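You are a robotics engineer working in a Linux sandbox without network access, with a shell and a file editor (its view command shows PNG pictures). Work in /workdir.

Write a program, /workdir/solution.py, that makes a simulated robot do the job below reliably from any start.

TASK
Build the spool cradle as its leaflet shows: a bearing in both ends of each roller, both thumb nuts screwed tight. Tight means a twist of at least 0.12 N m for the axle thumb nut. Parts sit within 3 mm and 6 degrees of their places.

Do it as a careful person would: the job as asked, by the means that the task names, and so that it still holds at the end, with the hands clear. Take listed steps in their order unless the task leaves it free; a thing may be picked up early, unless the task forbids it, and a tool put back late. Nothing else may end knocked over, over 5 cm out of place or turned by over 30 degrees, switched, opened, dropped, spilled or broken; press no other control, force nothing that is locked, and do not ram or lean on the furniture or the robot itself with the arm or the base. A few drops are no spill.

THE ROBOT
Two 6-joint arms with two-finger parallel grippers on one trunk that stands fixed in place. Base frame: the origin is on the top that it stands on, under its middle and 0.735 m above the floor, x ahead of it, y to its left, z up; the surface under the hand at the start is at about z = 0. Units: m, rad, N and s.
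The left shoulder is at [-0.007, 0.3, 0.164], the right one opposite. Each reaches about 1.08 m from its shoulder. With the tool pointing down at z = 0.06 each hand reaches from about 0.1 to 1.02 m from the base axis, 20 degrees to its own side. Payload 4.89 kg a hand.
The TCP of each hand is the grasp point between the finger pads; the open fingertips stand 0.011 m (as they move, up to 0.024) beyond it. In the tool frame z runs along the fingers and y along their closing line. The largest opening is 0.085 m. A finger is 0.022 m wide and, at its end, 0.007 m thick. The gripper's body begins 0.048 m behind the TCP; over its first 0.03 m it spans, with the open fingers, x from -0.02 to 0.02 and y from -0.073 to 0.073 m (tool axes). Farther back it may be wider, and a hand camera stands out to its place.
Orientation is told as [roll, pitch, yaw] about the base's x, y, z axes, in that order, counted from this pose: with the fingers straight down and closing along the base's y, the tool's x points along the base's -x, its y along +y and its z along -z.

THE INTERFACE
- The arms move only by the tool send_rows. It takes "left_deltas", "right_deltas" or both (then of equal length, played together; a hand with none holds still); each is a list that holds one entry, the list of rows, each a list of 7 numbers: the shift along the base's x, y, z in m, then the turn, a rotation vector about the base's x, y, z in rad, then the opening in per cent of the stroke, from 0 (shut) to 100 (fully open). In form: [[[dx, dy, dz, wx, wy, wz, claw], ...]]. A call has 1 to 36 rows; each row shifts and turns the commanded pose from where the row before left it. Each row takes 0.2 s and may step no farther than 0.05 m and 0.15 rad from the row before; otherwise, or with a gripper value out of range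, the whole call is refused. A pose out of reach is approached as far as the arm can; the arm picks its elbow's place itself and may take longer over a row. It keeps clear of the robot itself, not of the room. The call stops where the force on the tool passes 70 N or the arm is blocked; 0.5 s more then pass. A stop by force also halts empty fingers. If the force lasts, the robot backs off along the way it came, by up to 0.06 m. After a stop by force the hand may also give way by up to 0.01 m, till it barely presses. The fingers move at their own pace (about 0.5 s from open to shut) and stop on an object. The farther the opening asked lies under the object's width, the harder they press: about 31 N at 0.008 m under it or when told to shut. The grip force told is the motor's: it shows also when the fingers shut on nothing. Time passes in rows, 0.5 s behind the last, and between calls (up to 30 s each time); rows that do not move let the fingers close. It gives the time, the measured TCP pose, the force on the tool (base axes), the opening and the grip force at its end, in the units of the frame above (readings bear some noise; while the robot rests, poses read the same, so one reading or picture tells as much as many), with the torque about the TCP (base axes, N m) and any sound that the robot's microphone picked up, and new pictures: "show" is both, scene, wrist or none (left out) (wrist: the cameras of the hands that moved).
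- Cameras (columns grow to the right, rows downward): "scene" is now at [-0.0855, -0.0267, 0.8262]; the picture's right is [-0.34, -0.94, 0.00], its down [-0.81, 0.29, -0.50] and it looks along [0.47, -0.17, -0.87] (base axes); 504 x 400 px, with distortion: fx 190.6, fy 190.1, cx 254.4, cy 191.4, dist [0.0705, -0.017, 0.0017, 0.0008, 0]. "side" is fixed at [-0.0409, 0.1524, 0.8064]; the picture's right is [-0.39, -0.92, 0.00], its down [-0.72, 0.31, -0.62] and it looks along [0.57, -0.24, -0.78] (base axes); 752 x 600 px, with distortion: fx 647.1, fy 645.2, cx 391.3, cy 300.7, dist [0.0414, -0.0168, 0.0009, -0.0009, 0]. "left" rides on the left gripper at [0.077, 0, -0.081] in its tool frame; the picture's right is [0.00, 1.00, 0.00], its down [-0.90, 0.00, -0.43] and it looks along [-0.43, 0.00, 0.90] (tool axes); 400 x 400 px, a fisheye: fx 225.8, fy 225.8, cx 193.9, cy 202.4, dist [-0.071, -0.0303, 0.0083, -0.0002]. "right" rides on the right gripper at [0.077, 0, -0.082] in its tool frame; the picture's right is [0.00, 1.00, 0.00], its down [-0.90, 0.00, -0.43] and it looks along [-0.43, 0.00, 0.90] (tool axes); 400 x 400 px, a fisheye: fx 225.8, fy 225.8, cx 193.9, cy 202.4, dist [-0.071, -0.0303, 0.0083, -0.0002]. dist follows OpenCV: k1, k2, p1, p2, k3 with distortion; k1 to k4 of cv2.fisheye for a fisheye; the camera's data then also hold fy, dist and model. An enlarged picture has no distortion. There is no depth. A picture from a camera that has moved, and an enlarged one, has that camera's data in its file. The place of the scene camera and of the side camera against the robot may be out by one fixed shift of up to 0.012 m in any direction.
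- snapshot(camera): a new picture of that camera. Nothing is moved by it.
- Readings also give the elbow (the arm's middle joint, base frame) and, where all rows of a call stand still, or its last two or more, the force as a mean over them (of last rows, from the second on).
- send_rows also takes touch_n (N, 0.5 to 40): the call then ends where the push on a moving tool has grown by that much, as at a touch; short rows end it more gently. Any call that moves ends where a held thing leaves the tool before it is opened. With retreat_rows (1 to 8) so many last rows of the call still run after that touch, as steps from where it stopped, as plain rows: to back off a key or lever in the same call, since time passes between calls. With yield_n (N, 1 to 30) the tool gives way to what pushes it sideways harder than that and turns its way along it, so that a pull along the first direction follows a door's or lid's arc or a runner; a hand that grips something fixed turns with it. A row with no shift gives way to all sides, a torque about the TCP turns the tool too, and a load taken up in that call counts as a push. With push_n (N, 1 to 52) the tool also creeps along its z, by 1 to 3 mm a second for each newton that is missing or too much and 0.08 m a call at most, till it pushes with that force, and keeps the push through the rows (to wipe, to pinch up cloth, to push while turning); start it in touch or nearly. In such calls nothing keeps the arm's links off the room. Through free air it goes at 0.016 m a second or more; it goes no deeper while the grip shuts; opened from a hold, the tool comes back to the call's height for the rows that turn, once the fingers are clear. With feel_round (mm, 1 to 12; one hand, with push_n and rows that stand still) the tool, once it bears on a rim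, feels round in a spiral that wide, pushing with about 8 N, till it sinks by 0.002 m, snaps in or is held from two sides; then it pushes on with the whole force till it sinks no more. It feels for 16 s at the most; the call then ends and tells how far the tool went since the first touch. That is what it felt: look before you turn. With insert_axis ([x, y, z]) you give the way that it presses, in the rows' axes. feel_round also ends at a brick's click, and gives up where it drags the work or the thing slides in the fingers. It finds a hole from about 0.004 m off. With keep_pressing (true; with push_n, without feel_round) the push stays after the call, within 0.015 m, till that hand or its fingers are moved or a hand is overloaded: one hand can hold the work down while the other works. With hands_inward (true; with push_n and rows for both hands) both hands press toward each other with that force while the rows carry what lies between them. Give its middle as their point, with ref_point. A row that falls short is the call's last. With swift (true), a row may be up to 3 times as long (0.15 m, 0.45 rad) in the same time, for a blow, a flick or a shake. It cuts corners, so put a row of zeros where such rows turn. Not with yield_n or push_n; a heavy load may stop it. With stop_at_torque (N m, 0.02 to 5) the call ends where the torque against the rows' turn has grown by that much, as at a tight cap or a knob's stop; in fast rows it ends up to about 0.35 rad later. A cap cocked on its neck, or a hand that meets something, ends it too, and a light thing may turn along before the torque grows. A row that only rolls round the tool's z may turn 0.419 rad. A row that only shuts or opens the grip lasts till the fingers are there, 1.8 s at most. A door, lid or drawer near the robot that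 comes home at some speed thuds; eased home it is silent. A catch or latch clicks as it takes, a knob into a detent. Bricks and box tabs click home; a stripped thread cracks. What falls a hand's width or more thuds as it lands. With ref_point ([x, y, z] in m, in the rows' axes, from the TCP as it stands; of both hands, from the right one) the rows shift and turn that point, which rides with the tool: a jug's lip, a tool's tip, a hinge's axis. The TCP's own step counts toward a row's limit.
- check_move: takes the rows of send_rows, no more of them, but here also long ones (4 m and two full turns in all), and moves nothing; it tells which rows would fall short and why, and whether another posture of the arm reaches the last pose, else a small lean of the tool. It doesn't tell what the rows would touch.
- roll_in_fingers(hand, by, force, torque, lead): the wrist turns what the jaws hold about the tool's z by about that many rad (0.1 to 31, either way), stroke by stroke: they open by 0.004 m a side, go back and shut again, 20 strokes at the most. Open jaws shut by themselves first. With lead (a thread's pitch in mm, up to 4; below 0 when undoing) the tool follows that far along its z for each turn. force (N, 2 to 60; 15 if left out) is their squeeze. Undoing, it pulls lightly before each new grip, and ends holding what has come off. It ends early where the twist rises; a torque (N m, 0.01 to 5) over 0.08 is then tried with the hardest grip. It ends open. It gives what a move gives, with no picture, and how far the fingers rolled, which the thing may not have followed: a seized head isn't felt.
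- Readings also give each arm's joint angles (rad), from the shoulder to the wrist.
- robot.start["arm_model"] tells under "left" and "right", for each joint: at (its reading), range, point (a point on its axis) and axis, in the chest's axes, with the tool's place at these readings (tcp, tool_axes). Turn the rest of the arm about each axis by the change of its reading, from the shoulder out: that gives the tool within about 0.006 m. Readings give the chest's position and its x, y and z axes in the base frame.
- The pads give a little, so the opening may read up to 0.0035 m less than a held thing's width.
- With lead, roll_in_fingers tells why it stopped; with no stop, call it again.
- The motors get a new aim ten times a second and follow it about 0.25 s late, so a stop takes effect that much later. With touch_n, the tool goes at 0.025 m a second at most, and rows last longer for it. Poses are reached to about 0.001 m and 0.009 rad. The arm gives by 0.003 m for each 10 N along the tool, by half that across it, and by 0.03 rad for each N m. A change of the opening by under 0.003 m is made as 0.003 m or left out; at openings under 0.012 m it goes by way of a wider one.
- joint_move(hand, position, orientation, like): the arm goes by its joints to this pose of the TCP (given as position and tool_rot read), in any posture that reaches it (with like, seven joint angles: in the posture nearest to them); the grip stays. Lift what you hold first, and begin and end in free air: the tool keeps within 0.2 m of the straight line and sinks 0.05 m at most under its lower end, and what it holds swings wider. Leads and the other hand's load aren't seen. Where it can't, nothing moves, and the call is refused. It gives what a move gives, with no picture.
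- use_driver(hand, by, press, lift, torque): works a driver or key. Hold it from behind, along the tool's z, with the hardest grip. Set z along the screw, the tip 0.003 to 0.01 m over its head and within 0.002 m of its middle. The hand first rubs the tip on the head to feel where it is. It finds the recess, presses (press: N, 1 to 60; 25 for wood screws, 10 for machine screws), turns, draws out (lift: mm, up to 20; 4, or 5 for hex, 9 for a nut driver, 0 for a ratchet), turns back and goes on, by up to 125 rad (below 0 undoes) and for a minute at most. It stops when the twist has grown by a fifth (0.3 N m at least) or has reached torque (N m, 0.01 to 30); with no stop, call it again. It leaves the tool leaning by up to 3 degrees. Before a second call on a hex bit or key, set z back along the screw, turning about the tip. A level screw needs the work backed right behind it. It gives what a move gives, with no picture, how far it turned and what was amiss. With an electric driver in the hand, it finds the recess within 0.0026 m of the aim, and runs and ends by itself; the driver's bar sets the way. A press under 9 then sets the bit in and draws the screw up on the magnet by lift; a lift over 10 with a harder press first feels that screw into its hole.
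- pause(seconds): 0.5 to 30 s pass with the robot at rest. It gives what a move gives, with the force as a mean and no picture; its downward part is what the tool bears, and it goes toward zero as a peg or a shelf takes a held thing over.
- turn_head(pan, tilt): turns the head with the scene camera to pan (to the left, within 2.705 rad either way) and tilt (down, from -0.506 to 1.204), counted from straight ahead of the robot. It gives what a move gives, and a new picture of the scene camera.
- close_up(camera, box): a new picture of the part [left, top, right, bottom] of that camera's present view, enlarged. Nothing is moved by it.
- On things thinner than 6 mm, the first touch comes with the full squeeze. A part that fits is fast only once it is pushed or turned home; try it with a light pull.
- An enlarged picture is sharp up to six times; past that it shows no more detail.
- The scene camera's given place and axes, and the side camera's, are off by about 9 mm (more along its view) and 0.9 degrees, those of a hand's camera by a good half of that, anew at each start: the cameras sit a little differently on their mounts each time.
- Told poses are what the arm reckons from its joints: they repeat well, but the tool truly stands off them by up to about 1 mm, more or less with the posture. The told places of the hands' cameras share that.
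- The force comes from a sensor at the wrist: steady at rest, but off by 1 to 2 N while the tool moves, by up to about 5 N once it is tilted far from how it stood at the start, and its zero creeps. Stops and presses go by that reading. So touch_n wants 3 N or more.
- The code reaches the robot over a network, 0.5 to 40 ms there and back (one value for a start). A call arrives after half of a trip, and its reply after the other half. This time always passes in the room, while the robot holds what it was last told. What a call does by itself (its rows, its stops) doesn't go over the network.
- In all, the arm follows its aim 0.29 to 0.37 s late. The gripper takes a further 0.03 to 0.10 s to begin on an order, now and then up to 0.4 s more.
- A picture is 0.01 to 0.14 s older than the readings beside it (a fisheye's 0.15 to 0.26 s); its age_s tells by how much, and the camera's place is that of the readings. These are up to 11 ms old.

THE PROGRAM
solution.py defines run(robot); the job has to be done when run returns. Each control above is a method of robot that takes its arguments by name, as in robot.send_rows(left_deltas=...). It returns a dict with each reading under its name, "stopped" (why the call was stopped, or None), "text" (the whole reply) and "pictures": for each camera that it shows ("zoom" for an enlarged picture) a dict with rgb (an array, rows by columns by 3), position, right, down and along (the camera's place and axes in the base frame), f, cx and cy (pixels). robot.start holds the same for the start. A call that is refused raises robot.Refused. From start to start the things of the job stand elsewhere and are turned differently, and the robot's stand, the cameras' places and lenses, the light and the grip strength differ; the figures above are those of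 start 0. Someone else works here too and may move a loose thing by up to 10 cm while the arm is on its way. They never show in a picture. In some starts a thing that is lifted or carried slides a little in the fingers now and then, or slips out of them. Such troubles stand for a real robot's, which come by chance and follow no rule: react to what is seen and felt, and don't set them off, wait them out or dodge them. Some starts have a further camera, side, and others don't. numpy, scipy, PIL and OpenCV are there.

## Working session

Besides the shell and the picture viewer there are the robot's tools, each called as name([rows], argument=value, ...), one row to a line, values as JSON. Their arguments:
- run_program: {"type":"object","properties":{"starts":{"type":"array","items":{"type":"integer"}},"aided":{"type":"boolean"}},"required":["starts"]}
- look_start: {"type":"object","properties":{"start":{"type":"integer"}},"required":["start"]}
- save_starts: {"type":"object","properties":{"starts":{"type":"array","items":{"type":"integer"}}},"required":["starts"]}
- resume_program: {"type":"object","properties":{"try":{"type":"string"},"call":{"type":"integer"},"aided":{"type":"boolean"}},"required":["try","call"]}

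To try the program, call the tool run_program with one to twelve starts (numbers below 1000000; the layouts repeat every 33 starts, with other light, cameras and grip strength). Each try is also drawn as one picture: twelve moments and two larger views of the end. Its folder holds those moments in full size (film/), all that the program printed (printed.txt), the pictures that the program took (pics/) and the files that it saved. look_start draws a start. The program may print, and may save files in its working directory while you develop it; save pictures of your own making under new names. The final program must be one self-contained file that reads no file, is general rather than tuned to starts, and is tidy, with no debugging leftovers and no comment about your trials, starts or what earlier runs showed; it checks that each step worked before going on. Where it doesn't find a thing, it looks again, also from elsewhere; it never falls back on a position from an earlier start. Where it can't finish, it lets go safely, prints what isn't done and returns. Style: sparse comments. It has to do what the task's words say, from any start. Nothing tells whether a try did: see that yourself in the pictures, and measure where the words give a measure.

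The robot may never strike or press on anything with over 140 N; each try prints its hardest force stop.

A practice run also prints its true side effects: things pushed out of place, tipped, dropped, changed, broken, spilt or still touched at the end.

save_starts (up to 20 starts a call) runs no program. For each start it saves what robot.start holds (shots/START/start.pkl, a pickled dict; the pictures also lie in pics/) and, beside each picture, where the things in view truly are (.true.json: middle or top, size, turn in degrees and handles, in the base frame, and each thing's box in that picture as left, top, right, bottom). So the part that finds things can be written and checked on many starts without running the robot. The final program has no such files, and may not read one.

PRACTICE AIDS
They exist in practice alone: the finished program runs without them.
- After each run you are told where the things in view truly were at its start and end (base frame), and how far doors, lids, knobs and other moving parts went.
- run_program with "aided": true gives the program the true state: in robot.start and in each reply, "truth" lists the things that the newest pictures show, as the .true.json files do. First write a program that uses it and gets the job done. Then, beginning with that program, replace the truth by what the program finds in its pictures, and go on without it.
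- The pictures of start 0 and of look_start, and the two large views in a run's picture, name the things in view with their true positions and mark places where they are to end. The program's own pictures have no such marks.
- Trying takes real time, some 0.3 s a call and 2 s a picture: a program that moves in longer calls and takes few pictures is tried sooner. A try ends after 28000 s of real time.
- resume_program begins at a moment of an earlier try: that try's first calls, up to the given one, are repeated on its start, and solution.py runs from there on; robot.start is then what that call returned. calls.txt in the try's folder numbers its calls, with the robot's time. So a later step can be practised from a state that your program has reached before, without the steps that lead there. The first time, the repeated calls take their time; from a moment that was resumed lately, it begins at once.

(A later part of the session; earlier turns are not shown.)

```bash
cd /workdir; ls; ls dev; wc -l dev/p*.py; cat dev/mk.sh
```

```text
__pycache__
dev
pics
runs
shots
solution.py
start0
base.py
dr.sh
ds.py
e1.py
e10.py
e11.py
e2.py
e3.py
e4.py
e5.py
e6.py
e7.py
e8.py
e9.py
ed.py
f.sh
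final_v11.txt
geo.py
geo2.py
lg.sh
lib.py
mk.sh
old_1_hand_v10.txt
old_1_hand_v11.txt
old_1_hand_v9.txt
old_2_see_v10.txt
old_2_see_v11.txt
old_2_see_v9.txt
old_3_kit_v10.txt
old_3_kit_v11.txt
old_3_kit_v9.txt
old_4_job_v10.txt
old_4_job_v11.txt
old_4_job_v9.txt
old_p1_v7.txt
old_p3_v7.txt
old_p3_v8.txt
old_p4_fingertip.txt
old_p4_v5.txt
old_p4_v6.txt
old_p4_v7.txt
old_p4_v8.txt
ov.py
p0_head.py
p1_hand.py
p2_see.py
p3_kit.py
p4_job.py
p9_debug.py
pl.py
pr.py
rep.sh
t1.py
t10.py
t11.py
t12.py
t13.py
t14.py
t15.py
t16.py
t17.py
t18.py
t19.py
t2.py
t20.py
t21.py
t22.py
t23.py
t24.py
t25.py
t26.py
t27.py
t28.py
t29.py
t3.py
t30.py
t31.py
t32.py
t33.py
t34.py
t35.py
t36.py
t37.py
t38.py
t39.py
t4.py
t40.py
t41.py
t42.py
t43.py
t44.py
t5.py
t6.py
t7.py
t8.py
t9.py
tile.py
tq.py
tw.py
v1.py
v2.py
x1.py
x2.py
   54 dev/p0_head.py
  209 dev/p1_hand.py
  223 dev/p2_see.py
  271 dev/p3_kit.py
  782 dev/p4_job.py
  182 dev/p9_debug.py
   14 dev/pl.py
    8 dev/pr.py
 1743 total
cd /workdir
if [ "$1" = final ]; then cat dev/p[0-8]_*.py > solution.py; else cat dev/p[0-9]_*.py > solution.py; fi
if [ -n "$2" ]; then sed -i "s/^RESUME = None/RESUME = ('$1', $2)/" solution.py; fi
if [ -n "$3" ]; then sed -i "s/^LIMIT = None/LIMIT = $3/" solution.py; fi
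if [ -n "$INJECT" ]; then sed -i "s/^INJECT = 0/INJECT = $INJECT/" solution.py; fi
if [ -n "$SCATTER" ]; then sed -i "s/^SCATTER = 0/SCATTER = $SCATTER/" solution.py; fi
if [ -n "$SHORT" ]; then sed -i "s/^SHORT = 0/SHORT = $SHORT/" solution.py; fi
if [ -n "$AT" ]; then sed -i "s/^AT = 0/AT = $AT/" solution.py; fi
python3 -m py_compile solution.py; wc -l solution.py
```

```bash
cd /workdir; cat dev/p0_head.py dev/p1_hand.py
```

```text
"""Builds the spool cradle with the left hand, guided by its camera and by touch."""
from collections import namedtuple
from itertools import product, takewhile

import cv2
import numpy as np
from scipy.ndimage import gaussian_filter1d
from scipy.optimize import least_squares
from scipy.spatial.transform import Rotation as Rot

UP = np.array([0.0, 0.0, 1.0])
ZERO = np.zeros(3)
LEVEL = Rot.identity()


class Mishap(Exception):
    """Something did not go as meant."""


def mm(*values):
    return np.array(values, float) / 1000


def spin(angle):
    return Rot.from_rotvec(angle * UP)


def wrap(angle):
    return (angle + np.pi) % (2 * np.pi) - np.pi


def heading(angle):
    return np.stack([np.cos(angle), np.sin(angle), np.zeros_like(angle, float)], -1)


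def flat(vector):
    return np.array([vector[0], vector[1], 0.0])


def at_height(point, z):
    return np.array([point[0], point[1], z])


def apart(a, b):
    return float(np.hypot(a[0] - b[0], a[1] - b[1]))


def swing_twist(rot):
    """Splits a rotation into a lean (level rotation vector) after a turn about the vertical."""
    q = rot.as_quat()
    yaw = wrap(2 * np.arctan2(q[2], q[3]))
    return (rot * spin(-yaw)).as_rotvec(), yaw


# ---------------------------------------------------------------- the hand

STROKE = 0.085
STIFFNESS = 2200
PUSH = 54
# The head's mast and the right arm's foot, as upright cylinders (centre, radius, top).
TRUNK = [(ZERO, 0.05, 1.0), (mm(60, -420, 0), 0.12, 1.0)]


def tip_length(opening):
    """How far the fingertips stand beyond the TCP."""
    return float(np.interp(opening, [0.0, 0.022, 0.029, 0.038, 0.056, 0.07, 0.085],
                           [0.0237, 0.0237, 0.0233, 0.0223, 0.019, 0.0155, 0.0107]))


def tips(opening, pitch=0.0):
    """The lowest point between the fingertips, with the hand pitched about their closing line."""
    return np.array([0.01 * np.sign(pitch), 0, -tip_length(opening)])


def leaning(yaw, pitch):
    """The lean of a hand that is pitched about its closing line; above zero, the camera rises."""
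    return pitch * heading(yaw + np.pi / 2)


def skin(opening):
    """Points on the hand's outside, in its own axes."""
    half, tip = 500 * opening, -1000 * tip_length(opening)
    boxes = [(-11, 11, half, half + 8, tip, tip + 12), (-11, 11, half, half + 14, tip + 12, tip + 36),
             (-20, 20, half, half + 28, tip + 36, 30), (-20, 20, half, 65 + half / 5, 30, 80),
             (-20, 20, 0, half, 48, 80), (-38, 38, 0, 38, 80, 140), (-95, -38, 0, 16, 68, 100),
             (28, 52, 0, 20, 63, 100), (-50, 50, 0, 50, 140, 260)]
    points = []
    for box in boxes:
        step = 5 if box[4] < 70 else 15
        ticks = [np.linspace(low, high, int((high - low) / step) + 2) for low, high in np.reshape(box, (3, 2))]
        block = np.stack(np.meshgrid(*ticks, indexing="ij"), -1)
        points += [face.reshape(-1, 3) for face in (block[0], block[-1], block[:, -1], block[:, :, 0])]
    points = np.vstack(points) / 1000
    return np.vstack([points, points * [1, -1, 1]])


class Hand:
    """One arm. Its own axes are the base's at yaw 0: z up the fingers, the camera towards -x."""

    def __init__(self, robot, side):
        self.robot, self.side = robot, side
        self.shoulder = np.add(robot.start["chest position"], robot.start["arm_model"][side]["point"][0])
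        self.read(robot.start)
        self.claw = min(self.opening, STROKE)
        self.accept()

    def read(self, reply):
        side = self.side
        self.pos = np.array(reply[side + "_position"], float)
        self.rot = Rot.from_euler("xyz", reply[side + "_tool_rot"])
        self.force = np.array(reply[side + "_ft_force"], float)
        self.torque = np.array(reply[side + "_wrist_torque"], float)
        self.opening = reply[side + "_opening"]
        self.joints = reply[side + "_joint angles"]
        self.stopped = reply["stopped"]

    def accept(self):
        """Takes the measured pose as the commanded one."""
        self.aim, self.aim_rot = self.pos.copy(), self.rot

    @property
    def yaw(self):
        """The commanded yaw, counted on the branch that the wrist is wound to."""
        wound = self.joints[6] - self.joints[0] if self.side == "left" else self.joints[0] - self.joints[6]
        return wound + wrap(swing_twist(self.aim_rot)[1] - wound)

    def stretch(self, tcp, rot):
        """How far out from the shoulder, and how far above it, the forearm ends."""
        wrist = tcp + rot.apply(0.242 * UP) - self.shoulder
        out = flat(wrist) / np.hypot(*wrist[:2])
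        link = np.cross(rot.apply(UP), np.cross(UP, out))
        link *= 0.1 / np.linalg.norm(link)
        return np.sqrt(max(wrist[:2] @ wrist[:2] - 0.133 ** 2, 0)) + link @ out, wrist[2] + link[2]

    def ceiling(self, point, rot=LEVEL):
        """How high the TCP can stand over a point; out of reach, this is below the table."""
        span, rise = self.stretch(flat(point), rot)
        return np.sqrt(max(0.81 ** 2 - span ** 2, 0)) - rise

    def manages(self, tcp, rot, drop):
        """Whether the hand can come down this far to a pose, with the wrist well above the table."""
        span, rise = self.stretch(tcp, rot)
        return span > 0.2 and self.shoulder[2] + rise > 0.16 and self.ceiling(tcp, rot) > tcp[2] + drop

    def inward(self, point, height, rot=LEVEL):
        """The nearest place to a point at which the TCP can stand this high."""
        while self.ceiling(point, rot) < height:
            point = point + 0.005 * flat(self.shoulder - point)
        return at_height(point, height)

    def yaws(self, point, every=np.pi / 12):
        """Yaws that the wrist can be wound to over a point."""
        middle = np.arctan2(*(point - self.shoulder)[1::-1]) + np.arcsin(0.133 / apart(point, self.shoulder))
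        return np.arange(middle - 2.85, middle + 2.85, every)

    def move(self, pos=None, yaw=None, lean=None, opening=None, step=0.04, rest=0, pivot=ZERO, **options):
        """Goes straight to a pose; pos is that of the pivot (hand axes), else of the TCP."""
        pos0, yaw0, lean0 = self.aimed(pivot), self.yaw, swing_twist(self.aim_rot)[0]
        shift = ZERO if pos is None else pos - pos0
        turn = 0.0 if yaw is None else yaw - yaw0
        tilt = ZERO if lean is None else lean - lean0
        if opening is not None:
            self.claw = float(np.clip(opening, 0.0, STROKE))
        count = int(max(1, np.ceil(np.linalg.norm(shift) / step),
                        np.ceil((abs(turn) + np.linalg.norm(tilt)) / 0.13)))
        shares = [k / count for k in range(1, count + 1)] + [1.0] * rest
        for first in range(0, len(shares), 36):
            began, rows = self.aim, []
            for share in shares[first:first + 36]:
                rot = Rot.from_rotvec(lean0 + share * tilt) * spin(yaw0 + share * turn)
                # The robot rounds its rows; rounding here keeps the commanded pose known.
                d = np.round(pos0 + share * shift - rot.apply(pivot) - self.aim, 4)
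                w = np.round((rot * self.aim_rot.inv()).as_rotvec(), 3)
                self.aim, self.aim_rot = self.aim + d, Rot.from_rotvec(w) * self.aim_rot
                rows.append([*map(float, d), *map(float, w), 100 * self.claw / STROKE])
            self.read(self.robot.send_rows(**{self.side + "_deltas": [rows]}, **options))
            if self.stopped:
                way = self.aim - began
                if way.any():
                    self.aim = self.aim + way * (way @ (self.pos - self.aim)) / (way @ way)
                if "touch_n" not in options or np.linalg.norm(self.pos - self.aim) > 0.0015:
                    self.accept()
                return False
        return True

    def go(self, pos, yaw=None, lean=None, **options):
        """A move that has to arrive."""
        if not self.move(pos, yaw, lean, **options) or np.linalg.norm(self.pos - self.aim) > 0.004:
            self.accept()
            raise Mishap("the hand did not get through (%s)" % (self.stopped or "out of reach"))

    def climb(self, height, step=0.04):
        """Rises to a height: straight up as far as the arm reaches, and from there inward."""
        straight = min(height, self.ceiling(self.aim, self.aim_rot))
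        if self.aim[2] < straight - 0.001:
            self.go(at_height(self.aim, straight), step=step)
        if self.aim[2] < height - 0.001:
            self.go(self.inward(self.aim, height, self.aim_rot), step=step)

    def travel(self, pos, yaw, opening=None):
        """Goes up and across to a place, or as near to it as the hand reaches with its fingers downward."""
        self.climb(pos[2])
        self.go(self.inward(pos, pos[2]), yaw, ZERO, opening=opening, rest=2)

    def point(self, pivot):
        return self.pos + self.rot.apply(pivot)

    def aimed(self, pivot):
        return self.aim + self.aim_rot.apply(pivot)

    def settle(self, pos, yaw=None, lean=None, pivot=ZERO):
        """Goes as near to a pose as the arm's steps of a millimetre allow."""
        self.go(pos, yaw, lean, pivot=pivot, rest=2)
        for _ in range(3):
            miss = self.point(pivot) - pos
            wide = abs(miss) > [0.00055, 0.00055, 0.001]
            if not wide.any():
                break
            self.aim = self.aim + 0.7 * miss * wide
            self.go(pos, pivot=pivot, rest=2)

    def lower(self, z, force, pivot=ZERO):
        """Goes down until the pivot is at this height or meets that force; gives the height reached."""
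        self.move(self.aim + (z - self.point(pivot)[2]) * UP, step=0.0045, rest=2, touch_n=force)
        return self.point(pivot)[2]

    def sag(self, force):
        """How far the arm gives under a push from below: upward, and a little outward."""
        return force / STIFFNESS * (UP + 0.18 * flat(self.pos - self.shoulder) / apart(self.pos, self.shoulder))

    def press(self, spot, pivot, home):
        """From a touch, pushes the pivot down to a spot, or until something seats there; gives the height reached."""
        free, height, stops = self.force[2], np.inf, 0
        for _ in range(15):
            here, borne = self.point(pivot), self.force[2] - free
            left, sank, height = here[2] - spot[2], height - here[2], here[2]
            seated = left < 0.002 and sank < 0.0008
            if left < -0.003 or (seated if home else left < 0.003) or stops > 2:
                break
            # A stop takes the push away; it is built up again before the next long stroke.
            way = 0.009 if borne < 8 else min(max(left, 0) + 0.004 * home, 0.03)
            stops += not self.move(at_height(spot - self.sag(max(borne, 20)), self.aimed(pivot)[2] - way), step=0.004,
                                   rest=2, pivot=pivot, touch_n=float(np.clip(PUSH - borne, 4, 35)))
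        height = self.point(pivot)[2]
        self.unload(free)
        return height

    def bear(self, force):
        """Pushes down on what is held."""
        self.move(self.aim - self.sag(force), step=0.004, rest=2)

    def ease(self):
        """Stops pushing downward."""
        self.move(self.aim + self.sag(STIFFNESS * max(self.pos[2] + 0.0003 - self.aim[2], 0)))

    def unload(self, free):
        """Eases off until the hand no longer pushes."""
        for _ in range(4):
            self.move(self.aim + self.sag(max(self.force[2] - free, 0)) + 0.003 * UP, step=0.008, rest=2)
            if self.force[2] - free < 3:
                break
        self.accept()
```

```bash
cd /workdir; cat dev/p2_see.py dev/p3_kit.py
```

```text
# ---------------------------------------------------------------- measuring in pictures

GREY, ORANGE, GREEN, BRASS = np.array([[0.4, 0.4, 0.2], [1, -1, 0], [0, 1, -1], [1, 0, -1]], np.float32)

# Where an edge shows, by how far its normal faces the eye.
ALL, NEAR, FAR, BEYOND = (-2, 2), (0.4, 2), (-2, -0.35), (-2, -0.001)

# The tint falls along the normals, or goes either way at a glossy edge.
Edge = namedtuple("Edge", "points normals tint glossy side")
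Fit = namedtuple("Fit", "pos rot support")


def unpainted(rgb):
    """Whether a colour is neither the rack's green nor the plates' orange."""
    red, green, blue = np.moveaxis(rgb, -1, 0)
    return (green < 1.3 * np.maximum(red, blue) + 4) & (red < 1.9 * green + 8)


def ring(radius, z, tint, at=ZERO, glossy=False, side=ALL, hole=False):
    normals = heading(np.linspace(0, 2 * np.pi, 48, endpoint=False))
    return Edge(at + z * UP + radius * normals, -normals if hole else normals, tint, glossy, side)


def plate(length, width, corner, z, tint):
    points, normals = [], []
    for k in range(4):
        half = np.array([length, width] if k % 2 == 0 else [width, length]) / 2 - corner
        side = np.linspace(-half[1], half[1], int(half[1] / 0.0015))
        angles = np.r_[0 * side, np.radians([15, 35, 55, 75])]
        centres = np.c_[half[0] + 0 * angles, np.r_[side, [half[1]] * 4], z + 0 * angles]
        points.append(spin(k * np.pi / 2).apply(centres + corner * heading(angles)))
        normals.append(heading(angles + k * np.pi / 2))
    return Edge(np.vstack(points), np.vstack(normals), tint, False, BEYOND)


class View:
    """A picture of the hand's camera, placed by the TCP, the camera's told axes and the arm's bearing."""

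    def __init__(self, picture, tcp, told, bearing, mount):
        self.picture, self.rgb = picture, picture["rgb"].astype(np.float32)
        self.tcp, self.told, self.bearing = tcp, told, bearing
        self.free = np.zeros(self.rgb.shape[:2], np.uint8)
        self.free[4:-4, 4:-4] = 1
        self.correct(mount)

    def correct(self, mount):
        """The mount holds the camera's place from the TCP, its turn off the told axes, and the arm's tilt."""
        turned = Rot.from_rotvec(spin(self.bearing).apply(flat(mount[6:]))) * self.told
        self.eye = self.tcp + turned.apply(mount[:3])
        self.axes = (turned * Rot.from_rotvec(mount[3:6])).as_matrix()

    def project(self, points):
        lens, ray = self.picture, (points - self.eye) @ self.axes
        if "dist" in lens:
            off = np.hypot(ray[..., 0], ray[..., 1]) + 1e-12
            angle = np.arctan2(off, ray[..., 2])
            scale = angle * np.polyval([*lens["dist"][3::-1], 1], angle ** 2) / off
        else:
            scale = 1 / ray[..., 2]
        return ray[..., :2] * scale[..., None] * [lens["f"], lens.get("fy", lens["f"])] + [lens["cx"], lens["cy"]]

    def cover(self, corners):
        """Sets aside what a convex body hides."""
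        cv2.fillConvexPoly(self.free, cv2.convexHull(self.project(corners).clip(-1e4, 1e4).astype(np.int32)), 0)

    def within(self, pixels):
        columns, rows = np.moveaxis(np.clip(pixels, 0, np.array(self.free.shape[::-1]) - 1).astype(int), -1, 0)
        return self.free[rows, columns] > 0

    def sample(self, pixels):
        return cv2.remap(self.rgb, pixels.astype(np.float32), None, cv2.INTER_LINEAR, borderMode=cv2.BORDER_REPLICATE)

    def colours(self, points):
        return self.sample(self.project(points))

    def shown(self, edge, pos, rot, solids=()):
        """Which of an edge's points this view shows."""
        points = pos + rot.apply(edge.points)
        sight = self.eye - points
        own = rot.inv().apply(sight)
        facing = (own * edge.normals).sum(1) / np.linalg.norm(own[:, :2], axis=1)
        shown = self.within(self.project(points)) & (facing > edge.side[0]) & (facing < edge.side[1])
        for centre, radius, top in solids:
            nearest = ((centre - points)[:, :2] * sight[:, :2]).sum(1) / (sight[:, :2] ** 2).sum(1)
            share = np.clip(nearest, 0, (top - points[:, 2]) / sight[:, 2])
            gap = np.linalg.norm((points + share[:, None] * sight - centre)[:, :2], axis=1)
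            shown &= (gap > radius + 0.0005) | (points[:, 2] > top - 0.002)
        return shown

    def trace(self, edge, pos, rot, reach, solids=()):
        """Finds an edge near where it is expected: model points, pixels, directions, and the count looked for."""
        shown = self.shown(edge, pos, rot, solids)
        if shown.sum() < 5:
            return np.zeros((0, 3)), np.zeros((0, 2)), np.zeros((0, 2)), 0
        own, normals = edge.points[shown], edge.normals[shown]
        points = pos + rot.apply(own)
        pixels = self.project(points)
        along = self.project(points + 1e-4 * rot.apply(np.cross(UP, normals))) - pixels
        along /= np.linalg.norm(along, axis=1)[:, None]
        across = along[:, ::-1] * [1, -1]
        scale = ((self.project(points + 1e-4 * rot.apply(normals)) - pixels) * across).sum(1) / 1e-4
        across *= np.sign(scale)[:, None]
        span = int(max(4, 2 * reach * np.median(abs(scale)))) + 7
        steps = np.arange(-span, span + 1) / 2
        profile = sum(self.sample((pixels + k * along)[:, None] + across[:, None] * steps[:, None])
                      for k in (-1, 0, 1)) @ edge.tint / 3
        slope = -gaussian_filter1d(profile, 2, axis=1, order=1)
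        slope = abs(slope) if edge.glossy else slope
        best = slope[:, 7:-7].argmax(1) + 7
        before, peak, after = (slope[np.arange(len(best)), best + k] for k in (-1, 0, 1))
        offset = steps[best] + 0.25 * (before - after) / np.minimum(before - 2 * peak + after, -1e-6)
        found = (peak >= np.maximum(before, after)) & (peak > max(0.5, 0.3 * np.median(peak)))
        return own[found], (pixels + across * offset[:, None])[found], across[found], len(own)


def misses(view, traced, pos, rot):
    own, pixels, across, _ = traced
    return ((view.project(pos + own @ rot.as_matrix().T) - pixels) * across).sum(1)


def search(views, shape, pos, rot, shifts, span, solids=(), turns=(0,)):
    """Of these shifts and turns about the vertical, the pose at which a shape's edges show best."""
    score, count = np.zeros((len(turns), len(shifts))), 1
    for view, edge in product(views, shape):
        shown = view.shown(edge, pos, rot, solids)
        count += shown.sum()
        for row, turn in zip(score, turns if shown.any() else ()):
            turned = spin(turn) * rot
            points = pos + turned.apply(edge.points[shown]) + shifts[:, None]
            out = span * turned.apply(edge.normals[shown])
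            inner, outer = view.colours(points - out), view.colours(points + out)
            step = (inner - outer) @ edge.tint / ((inner + outer) @ GREY + 20)
            # The mouths of sockets have the outline of a round part, but not its colour.
            own = unpainted(inner) | (edge.tint is ORANGE)
            row += (own * np.tanh(6 * (abs(step) if edge.glossy else step))).sum(1)
    turn, shift = np.unravel_index(score.argmax(), score.shape)
    return Fit(pos + shifts[shift], spin(turns[turn]) * rot, score.max() / count)


def grid(reach, step):
    ticks = np.arange(-reach, reach + step / 2, step)
    return np.array([[x, y, 0.0] for x in ticks for y in ticks])


def fit(views, shape, pos, rot, free, reaches=(0.001, 0.0005, 0.0004), solids=()):
    """Refines a pose; free holds, as rows, the shifts and turns (own axes) that it may make."""
    def posed(amounts):
        change = amounts @ free
        return pos + rot.apply(change[:3]), rot * Rot.from_rotvec(change[3:])

    def errors(amounts):
        pose = posed(amounts)
        return np.concatenate([misses(view, traced, *pose) for view, traced in seen])

    for reach in reaches:
        seen = [(view, view.trace(edge, pos, rot, reach, solids)) for view in views for edge in shape]
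        if sum(len(traced[0]) for _, traced in seen) < 12:
            return Fit(pos, rot, 0.0)
        best = least_squares(errors, np.zeros(len(free)), loss="cauchy", f_scale=max(0.5, 500 * reach), x_scale="jac")
        pos, rot = posed(best.x)
    close = max(1.0, 0.0002 * views[0].picture["f"] / np.linalg.norm(pos - views[0].eye))
    return Fit(pos, rot, (abs(best.fun) < close).sum() / sum(traced[3] for _, traced in seen))


SLIDING, LYING, LOOSE = (np.eye(6)[rows] for rows in ([0, 1], [0, 1, 5], [0, 1, 2, 3, 4]))


class Camera:
    """The camera on a hand."""

    def __init__(self, hand):
        self.hand, self.lens = hand, hand.robot.start["pictures"][hand.side]
        told = self.axes_of(self.lens)
        self.seat = hand.rot.inv() * told
        self.mount = np.r_[told.inv().apply(self.lens["position"] - hand.pos), np.zeros(5)]

    @staticmethod
    def axes_of(picture):
        return Rot.from_matrix(np.c_[picture["right"], picture["down"], picture["along"]])

    def view(self, picture, told=None):
        told = self.axes_of(picture) if told is None else told
        return View(picture, self.hand.pos, told, -self.hand.joints[0], self.mount)

    def wide(self):
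        return self.view(self.hand.robot.snapshot(camera=self.hand.side)["pictures"][self.hand.side])

    def look(self, points, margin):
        """An enlarged picture that holds these points."""
        rim = margin * heading(np.arange(8) * np.pi / 4)
        pixels = self.view(self.lens, self.hand.rot * self.seat).project(np.reshape(points, (-1, 1, 3)) + rim)
        size = np.array(self.lens["rgb"].shape[1::-1])
        low, high = np.clip(pixels.min((0, 1)), 0, size - 40), np.clip(pixels.max((0, 1)), 40, size)
        reply = self.hand.robot.close_up(camera=self.hand.side, box=[*map(float, low), *map(float, high)])
        return self.view(reply["pictures"]["zoom"])

    def calibrate(self, views, shape, pos, rot):
        """Finds the mount from several views of a shape on the table whose first edge is its outline."""
        def posed(values):
            for view in views:
                view.correct(self.mount + values[:8])
            return pos + flat(values[8:10]), rot * spin(values[10])

        def errors(values):
            pose = posed(values)
            return np.concatenate([misses(view, traced, *pose) for view, traced in seen] + [values * 20])

        seen, values = [], np.zeros(11)
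        for view in views:
            near = search([view], shape[:1], pos, rot, grid(0.03, 0.002), 0.002).pos
            alone = fit([view], shape[:1], near, rot, np.eye(6)[[0, 1, 2, 5]], (0.005, 0.002, 0.001))
            seen.append((view, view.trace(shape[0], alone.pos, alone.rot, 0.001)))
        for softness, reach in ((3.0, 0.001), (1.0, 0.0008), (0.5, 0.0005), (0.4, 0.0005)):
            values = least_squares(errors, values, loss="cauchy", f_scale=softness, x_scale="jac").x
            pose = posed(values)
            seen = [(view, view.trace(edge, *pose, reach)) for view in views for edge in shape]
        support = min((abs(misses(view, traced, *pose)) < 1.5).sum() / max(traced[3], 1)
                      for view, traced in seen[::len(shape)])
        if support > 0.5:
            self.mount = self.mount + values[:8]
        return Fit(*pose, support)


# ---------------------------------------------------------------- the kit

# A part's origin is the middle of its underside; hold is how far above that the fingertips take it.
Kind = namedtuple("Kind", "name width height hold shape")
Part = namedtuple("Part", "kind pos rot")

AXLES, AXLE_TOP = [mm(44, 10, 0), mm(-44, 10, 0)], 0.110
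SOCKETS, SOCKET_TOP = [mm(15, -15, 0), mm(-15, -15, 0)], 0.026
OUTLINE = plate(0.1323, 0.0563, 0.0086, 0.008, ORANGE)
CAPPED = OUTLINE._replace(points=OUTLINE.points + mm(0, 0, 91))

FRAME = Kind("frame", 0.056, 0.008, 0.0, [OUTLINE] + [ring(0.003, AXLE_TOP, GREY, at, glossy=True) for at in AXLES])
RACK = Kind("rack", 0.088, 0.005, 0.0, [plate(0.0883, 0.1423, 0.0067, 0.005, GREEN)])
BAR = Kind("brace bar", 0.012, 0.091, 0.057, [
    ring(0.00454, 0.091, GREY, glossy=True), ring(0.006, 0.0895, GREY, glossy=True, side=NEAR)])
BEARING = Kind("bearing", 0.022, 0.007, -0.001, [ring(0.00605, 0.00675, GREY), ring(0.00915, 0.00675, GREY, hole=True)])
ROLLER = Kind("roller", 0.038, 0.072, 0.058, [
    ring(0.019, 0.0715, GREY, glossy=True, side=FAR), ring(0.0185, 0.072, GREY, side=NEAR),
    ring(0.01113, 0.071, GREY, hole=True), ring(0.019, 0.0005, -GREY, side=NEAR)])
SPACER = Kind("spacer", 0.014, 0.008, 0.0015, [
    ring(0.007, 0.0075, GREY, glossy=True, side=FAR), ring(0.007, 0.0003, GREY, glossy=True, side=NEAR),
    ring(0.0042, 0.007, GREY, glossy=True, hole=True)])
CHEEK = Kind("cheek", 0.056, 0.008, 0.0015, [OUTLINE] + [
    ring(radius, 0.0068, ORANGE, at, side=BEYOND, hole=True)
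    for radius, spots in ((0.0042, AXLES), (0.0062, SOCKETS)) for at in spots])
NUT = Kind("thumb nut", 0.029, 0.014, 0.004, [ring(0.00603, 0.014, BRASS)])

RACKED = [(BAR, mm(x, 50, 5)) for x in (21, -21)] + [(BEARING, mm(x, y, 11)) for y in (-7, -49) for x in (21, -21)]
STEPS = [(kind, at + z * UP) for kind, spots, z in (
    (BAR, SOCKETS, 0.008), (BEARING, AXLES, 0.011), (ROLLER, AXLES, 0.011), (BEARING, AXLES, 0.076),
    (SPACER, AXLES, 0.083), (CHEEK, [ZERO], 0.091), (NUT, AXLES, 0.099)) for at in spots]
LEAFLET_WIDTH, LEAFLET_SLOPE = 0.42, 0.7


def box(xs, ys, zs):
    return np.array([[x, y, z] for x in xs for y in ys for z in zs])


def bulk(kind):
    """Points around a part, in its own axes."""
    if kind in (FRAME, CHEEK, RACK):
        rim = kind.shape[0].points[::4] * [1, 1, 0]
    else:
        rim = kind.width / 2 * heading(np.arange(16) * np.pi / 8)
    tips = [at + AXLE_TOP * UP for at in AXLES] if kind is FRAME else []
    return np.vstack([rim, rim + kind.height * UP, *tips])


def waist(kind):
    return 0.032 if kind is ROLLER else kind.width


def silhouette(kind, lying):
    """A round part's outline from above, about the point under its middle; lying, it runs along x."""
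    tint, glossy = {NUT.name: (-BRASS, False), ROLLER.name: (-GREY, False)}.get(kind.name, (GREY, True))
    if not lying:
        return ring(0.49 * kind.width, kind.height, tint, glossy=glossy)
    return plate(kind.height, waist(kind), 0.001, kind.width / 2, tint)._replace(glossy=glossy, side=ALL)


def recognise(view, part, reach):
    """A part as a close view shows it, if it stands within reach of where it is thought to."""
    kind, pos, rot = part
    if kind is CHEEK:
        pos = search([view], kind.shape, pos, rot, grid(reach, 0.0012), 0.0012).pos
        found = fit([view], kind.shape, pos, rot, LYING, (0.004, 0.002, 0.0007, 0.0005))
        if found.support < 0.6:
            found = fit([view], kind.shape, *found[:2], np.eye(6), (0.006, 0.004, 0.002, 0.001, 0.0005))
    else:
        pos = search([view], kind.shape, pos, rot, grid(reach, 0.0005), 0.0004).pos
        found = fit([view], kind.shape, pos, rot, SLIDING, (0.0006, 0.0004, 0.0003))
    return Part(kind, found.pos, found.rot) if found.support > 0.6 else None


def same_way(plate, known):
    """A plate that looks much alike both ways round, turned the way that it was known to be."""
    if plate and known and (plate.rot * known.rot.inv()).magnitude() > np.pi / 2:
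        return plate._replace(rot=plate.rot * spin(np.pi))
    return plate or known


def solids_of(part):
    """Upright cylinders (centre, radius, top) that fill a part."""
    kind = part.kind
    if kind is RACK:
        spots = [(mm(x, y, 0), 0.024, 0.005) for x in (-22, 22) for y in (-49, -16, 16, 49)]
        spots += [(flat(at), 0.01, 0.02 if kind is BAR else 0.011) for kind, at in RACKED]
    elif kind is FRAME or kind is CHEEK:
        spots = [(mm(x, y, 0), 0.015, 0.008) for x in np.linspace(-52, 52, 7) for y in (-14, 14)]
        if kind is FRAME:
            spots += [(at, 0.004, AXLE_TOP) for at in AXLES] + [(at, 0.0093, SOCKET_TOP) for at in SOCKETS]
    else:
        spots = [(ZERO, kind.width / 2, kind.height)]
    return [(part.pos + part.rot.apply(at), radius, part.pos[2] + top) for at, radius, top in spots]


# ---------------------------------------------------------------- finding the parts

def lattice(xs, ys):
    """Points on the table, in rows along x, from their places in millimetres."""
    return np.dstack(np.broadcast_arrays(*np.meshgrid(xs, ys), 0)) / 1000


class Plan:
    """The table as seen from above, at a pixel a millimetre; what stands tall is voted out among the views."""

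    def __init__(self, views, height=0.007):
        self.points = lattice(np.arange(40, 800), np.arange(-400, 190)) + height * UP
        self.pictures = [view.colours(self.points) for view in views]
        hidden = [~view.within(view.project(self.points)) | (rgb.max(-1) < 6)
                  for view, rgb in zip(views, self.pictures)]
        ranges = [np.linalg.norm(self.points - view.eye, axis=-1) + mask for view, mask in zip(views, hidden)]
        self.nearest = np.stack(ranges, -1).argsort(-1)[..., :4, None]
        layers = self.layers(self.pictures)
        self.table = np.median(layers[::8, ::8], (0, 1, 2))
        self.rgb = np.median(layers, -2) / self.table
        self.grey = np.log(self.rgb @ GREY + 0.05)
        self.hull = np.log((layers[..., -2, :] / self.table) @ GREY + 0.05)
        self.open = np.ones(self.grey.shape, bool)

    def layers(self, pictures):
        """Of one picture for each view, the values of the four nearest views at each point, sorted."""
        return np.sort(np.take_along_axis(np.stack(pictures, -2), self.nearest, -2), -2)

    @staticmethod
    def share(rgb, channel):
        """By how much one channel stands out from the other two."""
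        return (rgb[..., channel] - np.delete(rgb, channel, -1).max(-1)) / (rgb.sum(-1) + 0.3)

    def painted(self, channel):
        """Where a channel stands out; glare pales the paint, so this goes by the strongest colour nearby."""
        share = self.share(self.rgb, channel).astype(np.float32)
        return share > np.maximum(0.05, 0.45 * cv2.dilate(cv2.blur(share, (25, 25)), np.ones((55, 55))))

    @staticmethod
    def around(image, inner, outer):
        radius = np.hypot(*np.mgrid[-30:31, -30:31])
        kernel = (radius >= inner) & (radius <= outer)
        return cv2.filter2D(image.astype(np.float32), -1, kernel / kernel.sum())

    def claim(self, centre, radius):
        self.open = self.open & (np.linalg.norm((self.points - centre)[..., :2], axis=-1) > radius)

    def line(self, near, slant, length):
        """The clearest straight edge of this length that runs about along x: its middle and its turn."""
        best, found = 0.45, None
        colour = cv2.GaussianBlur(np.log(self.rgb + 0.05).astype(np.float32), (0, 0), 1.5)
        own = lattice(np.arange(-420, 420, 4), np.arange(-110, 110))
        for angle in np.radians(np.arange(-slant, slant + 0.1, 0.5)):
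            points = near + own @ spin(angle).as_matrix().T
            pixels = ((points - self.points[0, 0])[..., :2] * 1000).astype(np.float32)
            turned = cv2.remap(colour, pixels, None, cv2.INTER_LINEAR, borderMode=cv2.BORDER_REPLICATE)
            step = np.tanh(abs(turned[4:] - turned[:-4]).max(-1) / 0.1)
            score = cv2.blur(step, (int(length / 0.004), 1), borderType=cv2.BORDER_CONSTANT)
            row, column = np.unravel_index(score.argmax(), score.shape)
            if score[row, column] > best:
                best, found = score[row, column], (points[row + 2, column], spin(angle))
        return found

    def bounds(self):
        """The table's edge and the leaflet's foot."""
        return self.line(mm(450, 120, 0), 8, 0.6), self.line(mm(450, -310, 0), 35, LEAFLET_WIDTH)

    def confine(self, edge, foot):
        """Sets aside what lies by the robot itself, too far left, past the table's edge and on the leaflet."""
        x, y, _ = np.moveaxis(self.points, -1, 0)
        self.open &= (y < 0.45 - 0.5 * x) & ((x > 0.09) | (y < 0))
        for centre, radius, _ in TRUNK:
            self.claim(centre, radius + 0.04)
        if edge:
            self.open &= ((self.points - edge[0]) @ edge[1].as_matrix())[..., 1] < -0.003
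        if foot:
            x, y, z = np.moveaxis((self.points - foot[0]) @ foot[1].as_matrix(), -1, 0)
            self.open &= (y > np.minimum(z - 0.004, 0.02)) | (abs(x) > LEAFLET_WIDTH / 2 - y + z)

    def slab(self, inside, outside, length, width):
        """The best place and turn for a rectangle that is filled with one mask and bordered by none of another."""
        inside, outside = (cv2.resize((mask * self.open).astype(np.float32), None, fx=0.5, fy=0.5,
                                      interpolation=cv2.INTER_AREA) for mask in (inside, outside))
        y, x = np.mgrid[-48:49, -48:49] * 0.002
        best, found = 0.6, None
        for angle in np.radians(np.arange(0, 180, 3)):
            out = np.maximum(abs(x * np.cos(angle) + y * np.sin(angle)) - length / 2,
                             abs(y * np.cos(angle) - x * np.sin(angle)) - width / 2)
            body, border = out < 0, (out > 0) & (out < 0.008)
            score = cv2.filter2D(inside, -1, body / body.sum()) - cv2.filter2D(outside, -1, border / border.sum())
            row, column = np.unravel_index(score.argmax(), score.shape)
            if score[row, column] > best:
                best, found = score[row, column], (flat(self.points[2 * row, 2 * column]), spin(angle))
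        if found:
            own = abs((self.points - found[0]) @ found[1].as_matrix())
            self.open &= (own[..., 0] > length / 2 + 0.003) | (own[..., 1] > width / 2 + 0.003)
        return found

    def way_round(self, place, spots, mark):
        """Of a plate's two turns, the one at which its spots are marked more; and how much they are."""
        mark = cv2.dilate(mark.astype(np.float32), np.ones((9, 9)))
        turns, marks = [place[1], place[1] * spin(np.pi)], []
        for turn in turns:
            pixels = np.round((place[0] + turn.apply(spots) - self.points[0, 0])[:, :2] * 1000).astype(int)
            marks.append(mark[tuple(np.clip(pixels[:, ::-1], 0, np.array(mark.shape) - 1).T)].mean())
        return max(marks), turns[int(np.argmax(marks))]

    def plates(self, known=None):
        """The frame and the cheek, which shows holes where the frame has axles, or is farther from a known frame."""
        red = self.painted(0)
        slabs = [self.slab(np.maximum(red, 0.5 * (self.grey < -0.5)), red, 0.132, 0.056) for _ in range(2)]
        slabs = [slab for slab in slabs if slab]
        glow = np.log(self.rgb[..., 0] + 0.2)
        holes = self.around(glow, 7, 10) - self.around(glow, 0, 3)
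        slabs.sort(key=lambda slab: apart(slab[0], known.pos) if known else self.way_round(slab, AXLES, holes)[0])
        marks = [(FRAME, SOCKETS, -self.around(glow, 0, 7)), (CHEEK, AXLES + SOCKETS, holes)]
        found = [Part(kind, slab[0], self.way_round(slab, spots, mark)[1])
                 for slab, (kind, spots, mark) in zip(slabs, marks)]
        return found + [None] * (2 - len(found))

    def rack(self):
        green = self.painted(1)
        slab = self.slab(green, green, 0.088, 0.142)
        spots, pale = [at for kind, at in RACKED if kind is BEARING], -self.around(self.share(self.rgb, 1), 0, 10)
        return slab and Part(RACK, slab[0], self.way_round(slab, spots, pale)[1])

    def novelty(self, earlier):
        """By how much each point differs both from what earlier views showed there and from the bare table."""
        pictures = []
        for rgb, view in zip(self.pictures, earlier):
            bare = cv2.medianBlur(rgb.astype(np.uint8), 121).astype(np.float32)
            then = np.where(view.within(view.project(self.points))[..., None], view.colours(self.points), bare)
            now, *others = (np.log(cv2.GaussianBlur(each, (0, 0), 1) + 12) for each in (rgb, then, bare))
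            odd = np.minimum(*(abs(now - other).max(-1) for other in others))
            pictures.append(cv2.blur(odd * unpainted(rgb), (5, 5))[..., None])
        return self.layers(pictures)[..., 1, 0]

    def patches(self, kind, earlier):
        """Places where something new shows in a round part's size, however it lies; with how much it stands out."""
        tone = cv2.resize(self.novelty(earlier) * self.open, None, fx=0.5, fy=0.5, interpolation=cv2.INTER_AREA)
        window, score = lattice(np.arange(-64, 65, 2), np.arange(-64, 65, 2)), -1
        for angle in np.arange(0, np.pi, 0.4 * kind.width / max(kind.width, 1.5 * kind.height)):
            own = (window @ spin(angle).as_matrix())[..., :2]
            out = abs(own) - [kind.height / 2, kind.width / 2]
            areas = [out.max(-1) < 0]
            areas += [(abs(out[..., k] - 0.005) < 0.003) & (out[..., 1 - k] < 0) & (way * own[..., k] > 0)
                      for k in (0, 1) for way in (1, -1)]
            body, *borders = (cv2.filter2D(tone, -1, area / area.sum()) for area in areas)
            along, across = body - np.maximum(*borders[:2]), body - np.maximum(*borders[2:])
            score = np.maximum(score, 0.6 * across + 0.4 * np.minimum(along, across))
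        found = []
        for _ in range(4):
            best = np.unravel_index(np.where(self.open[::2, ::2], score, -1).argmax(), score.shape)
            found.append((score[best], self.points[::2, ::2][best]))
            self.claim(found[-1][1], max(kind.width, kind.height) / 2 + 0.006)
        return found

    def rounds(self):
        """The round parts that stand on the table, the clearest of each kind first."""
        around, grey, hull, blue = self.around, self.grey, self.hull, np.maximum(self.share(self.rgb, 2), 0)
        scores = [(NUT, 0.1, around(blue, 7, 13) - around(blue, 17, 22)),
                  (ROLLER, 0.4, around(hull, 22, 28) - np.maximum(around(hull, 0, 9), around(hull, 9, 18))),
                  (SPACER, 0.15, around(grey, 4, 6.5) - np.maximum(around(grey, 0, 2.5), around(grey, 9, 12))),
                  (BEARING, 0.15, np.minimum(around(grey, 13, 16), around(grey, 4, 5.5) + 0.1) - around(grey, 6.5, 9))]
        found = []
        for kind, least, score in scores:
            for _ in range(4):
                best = np.unravel_index(np.where(self.open, score, -1).argmax(), score.shape)
                if score[best] < least:
                    break
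                found.append(Part(kind, flat(self.points[best]), LEVEL))
                self.claim(self.points[best], kind.width / 2 + (0.025 if kind is ROLLER else 0.006))
        return found
```

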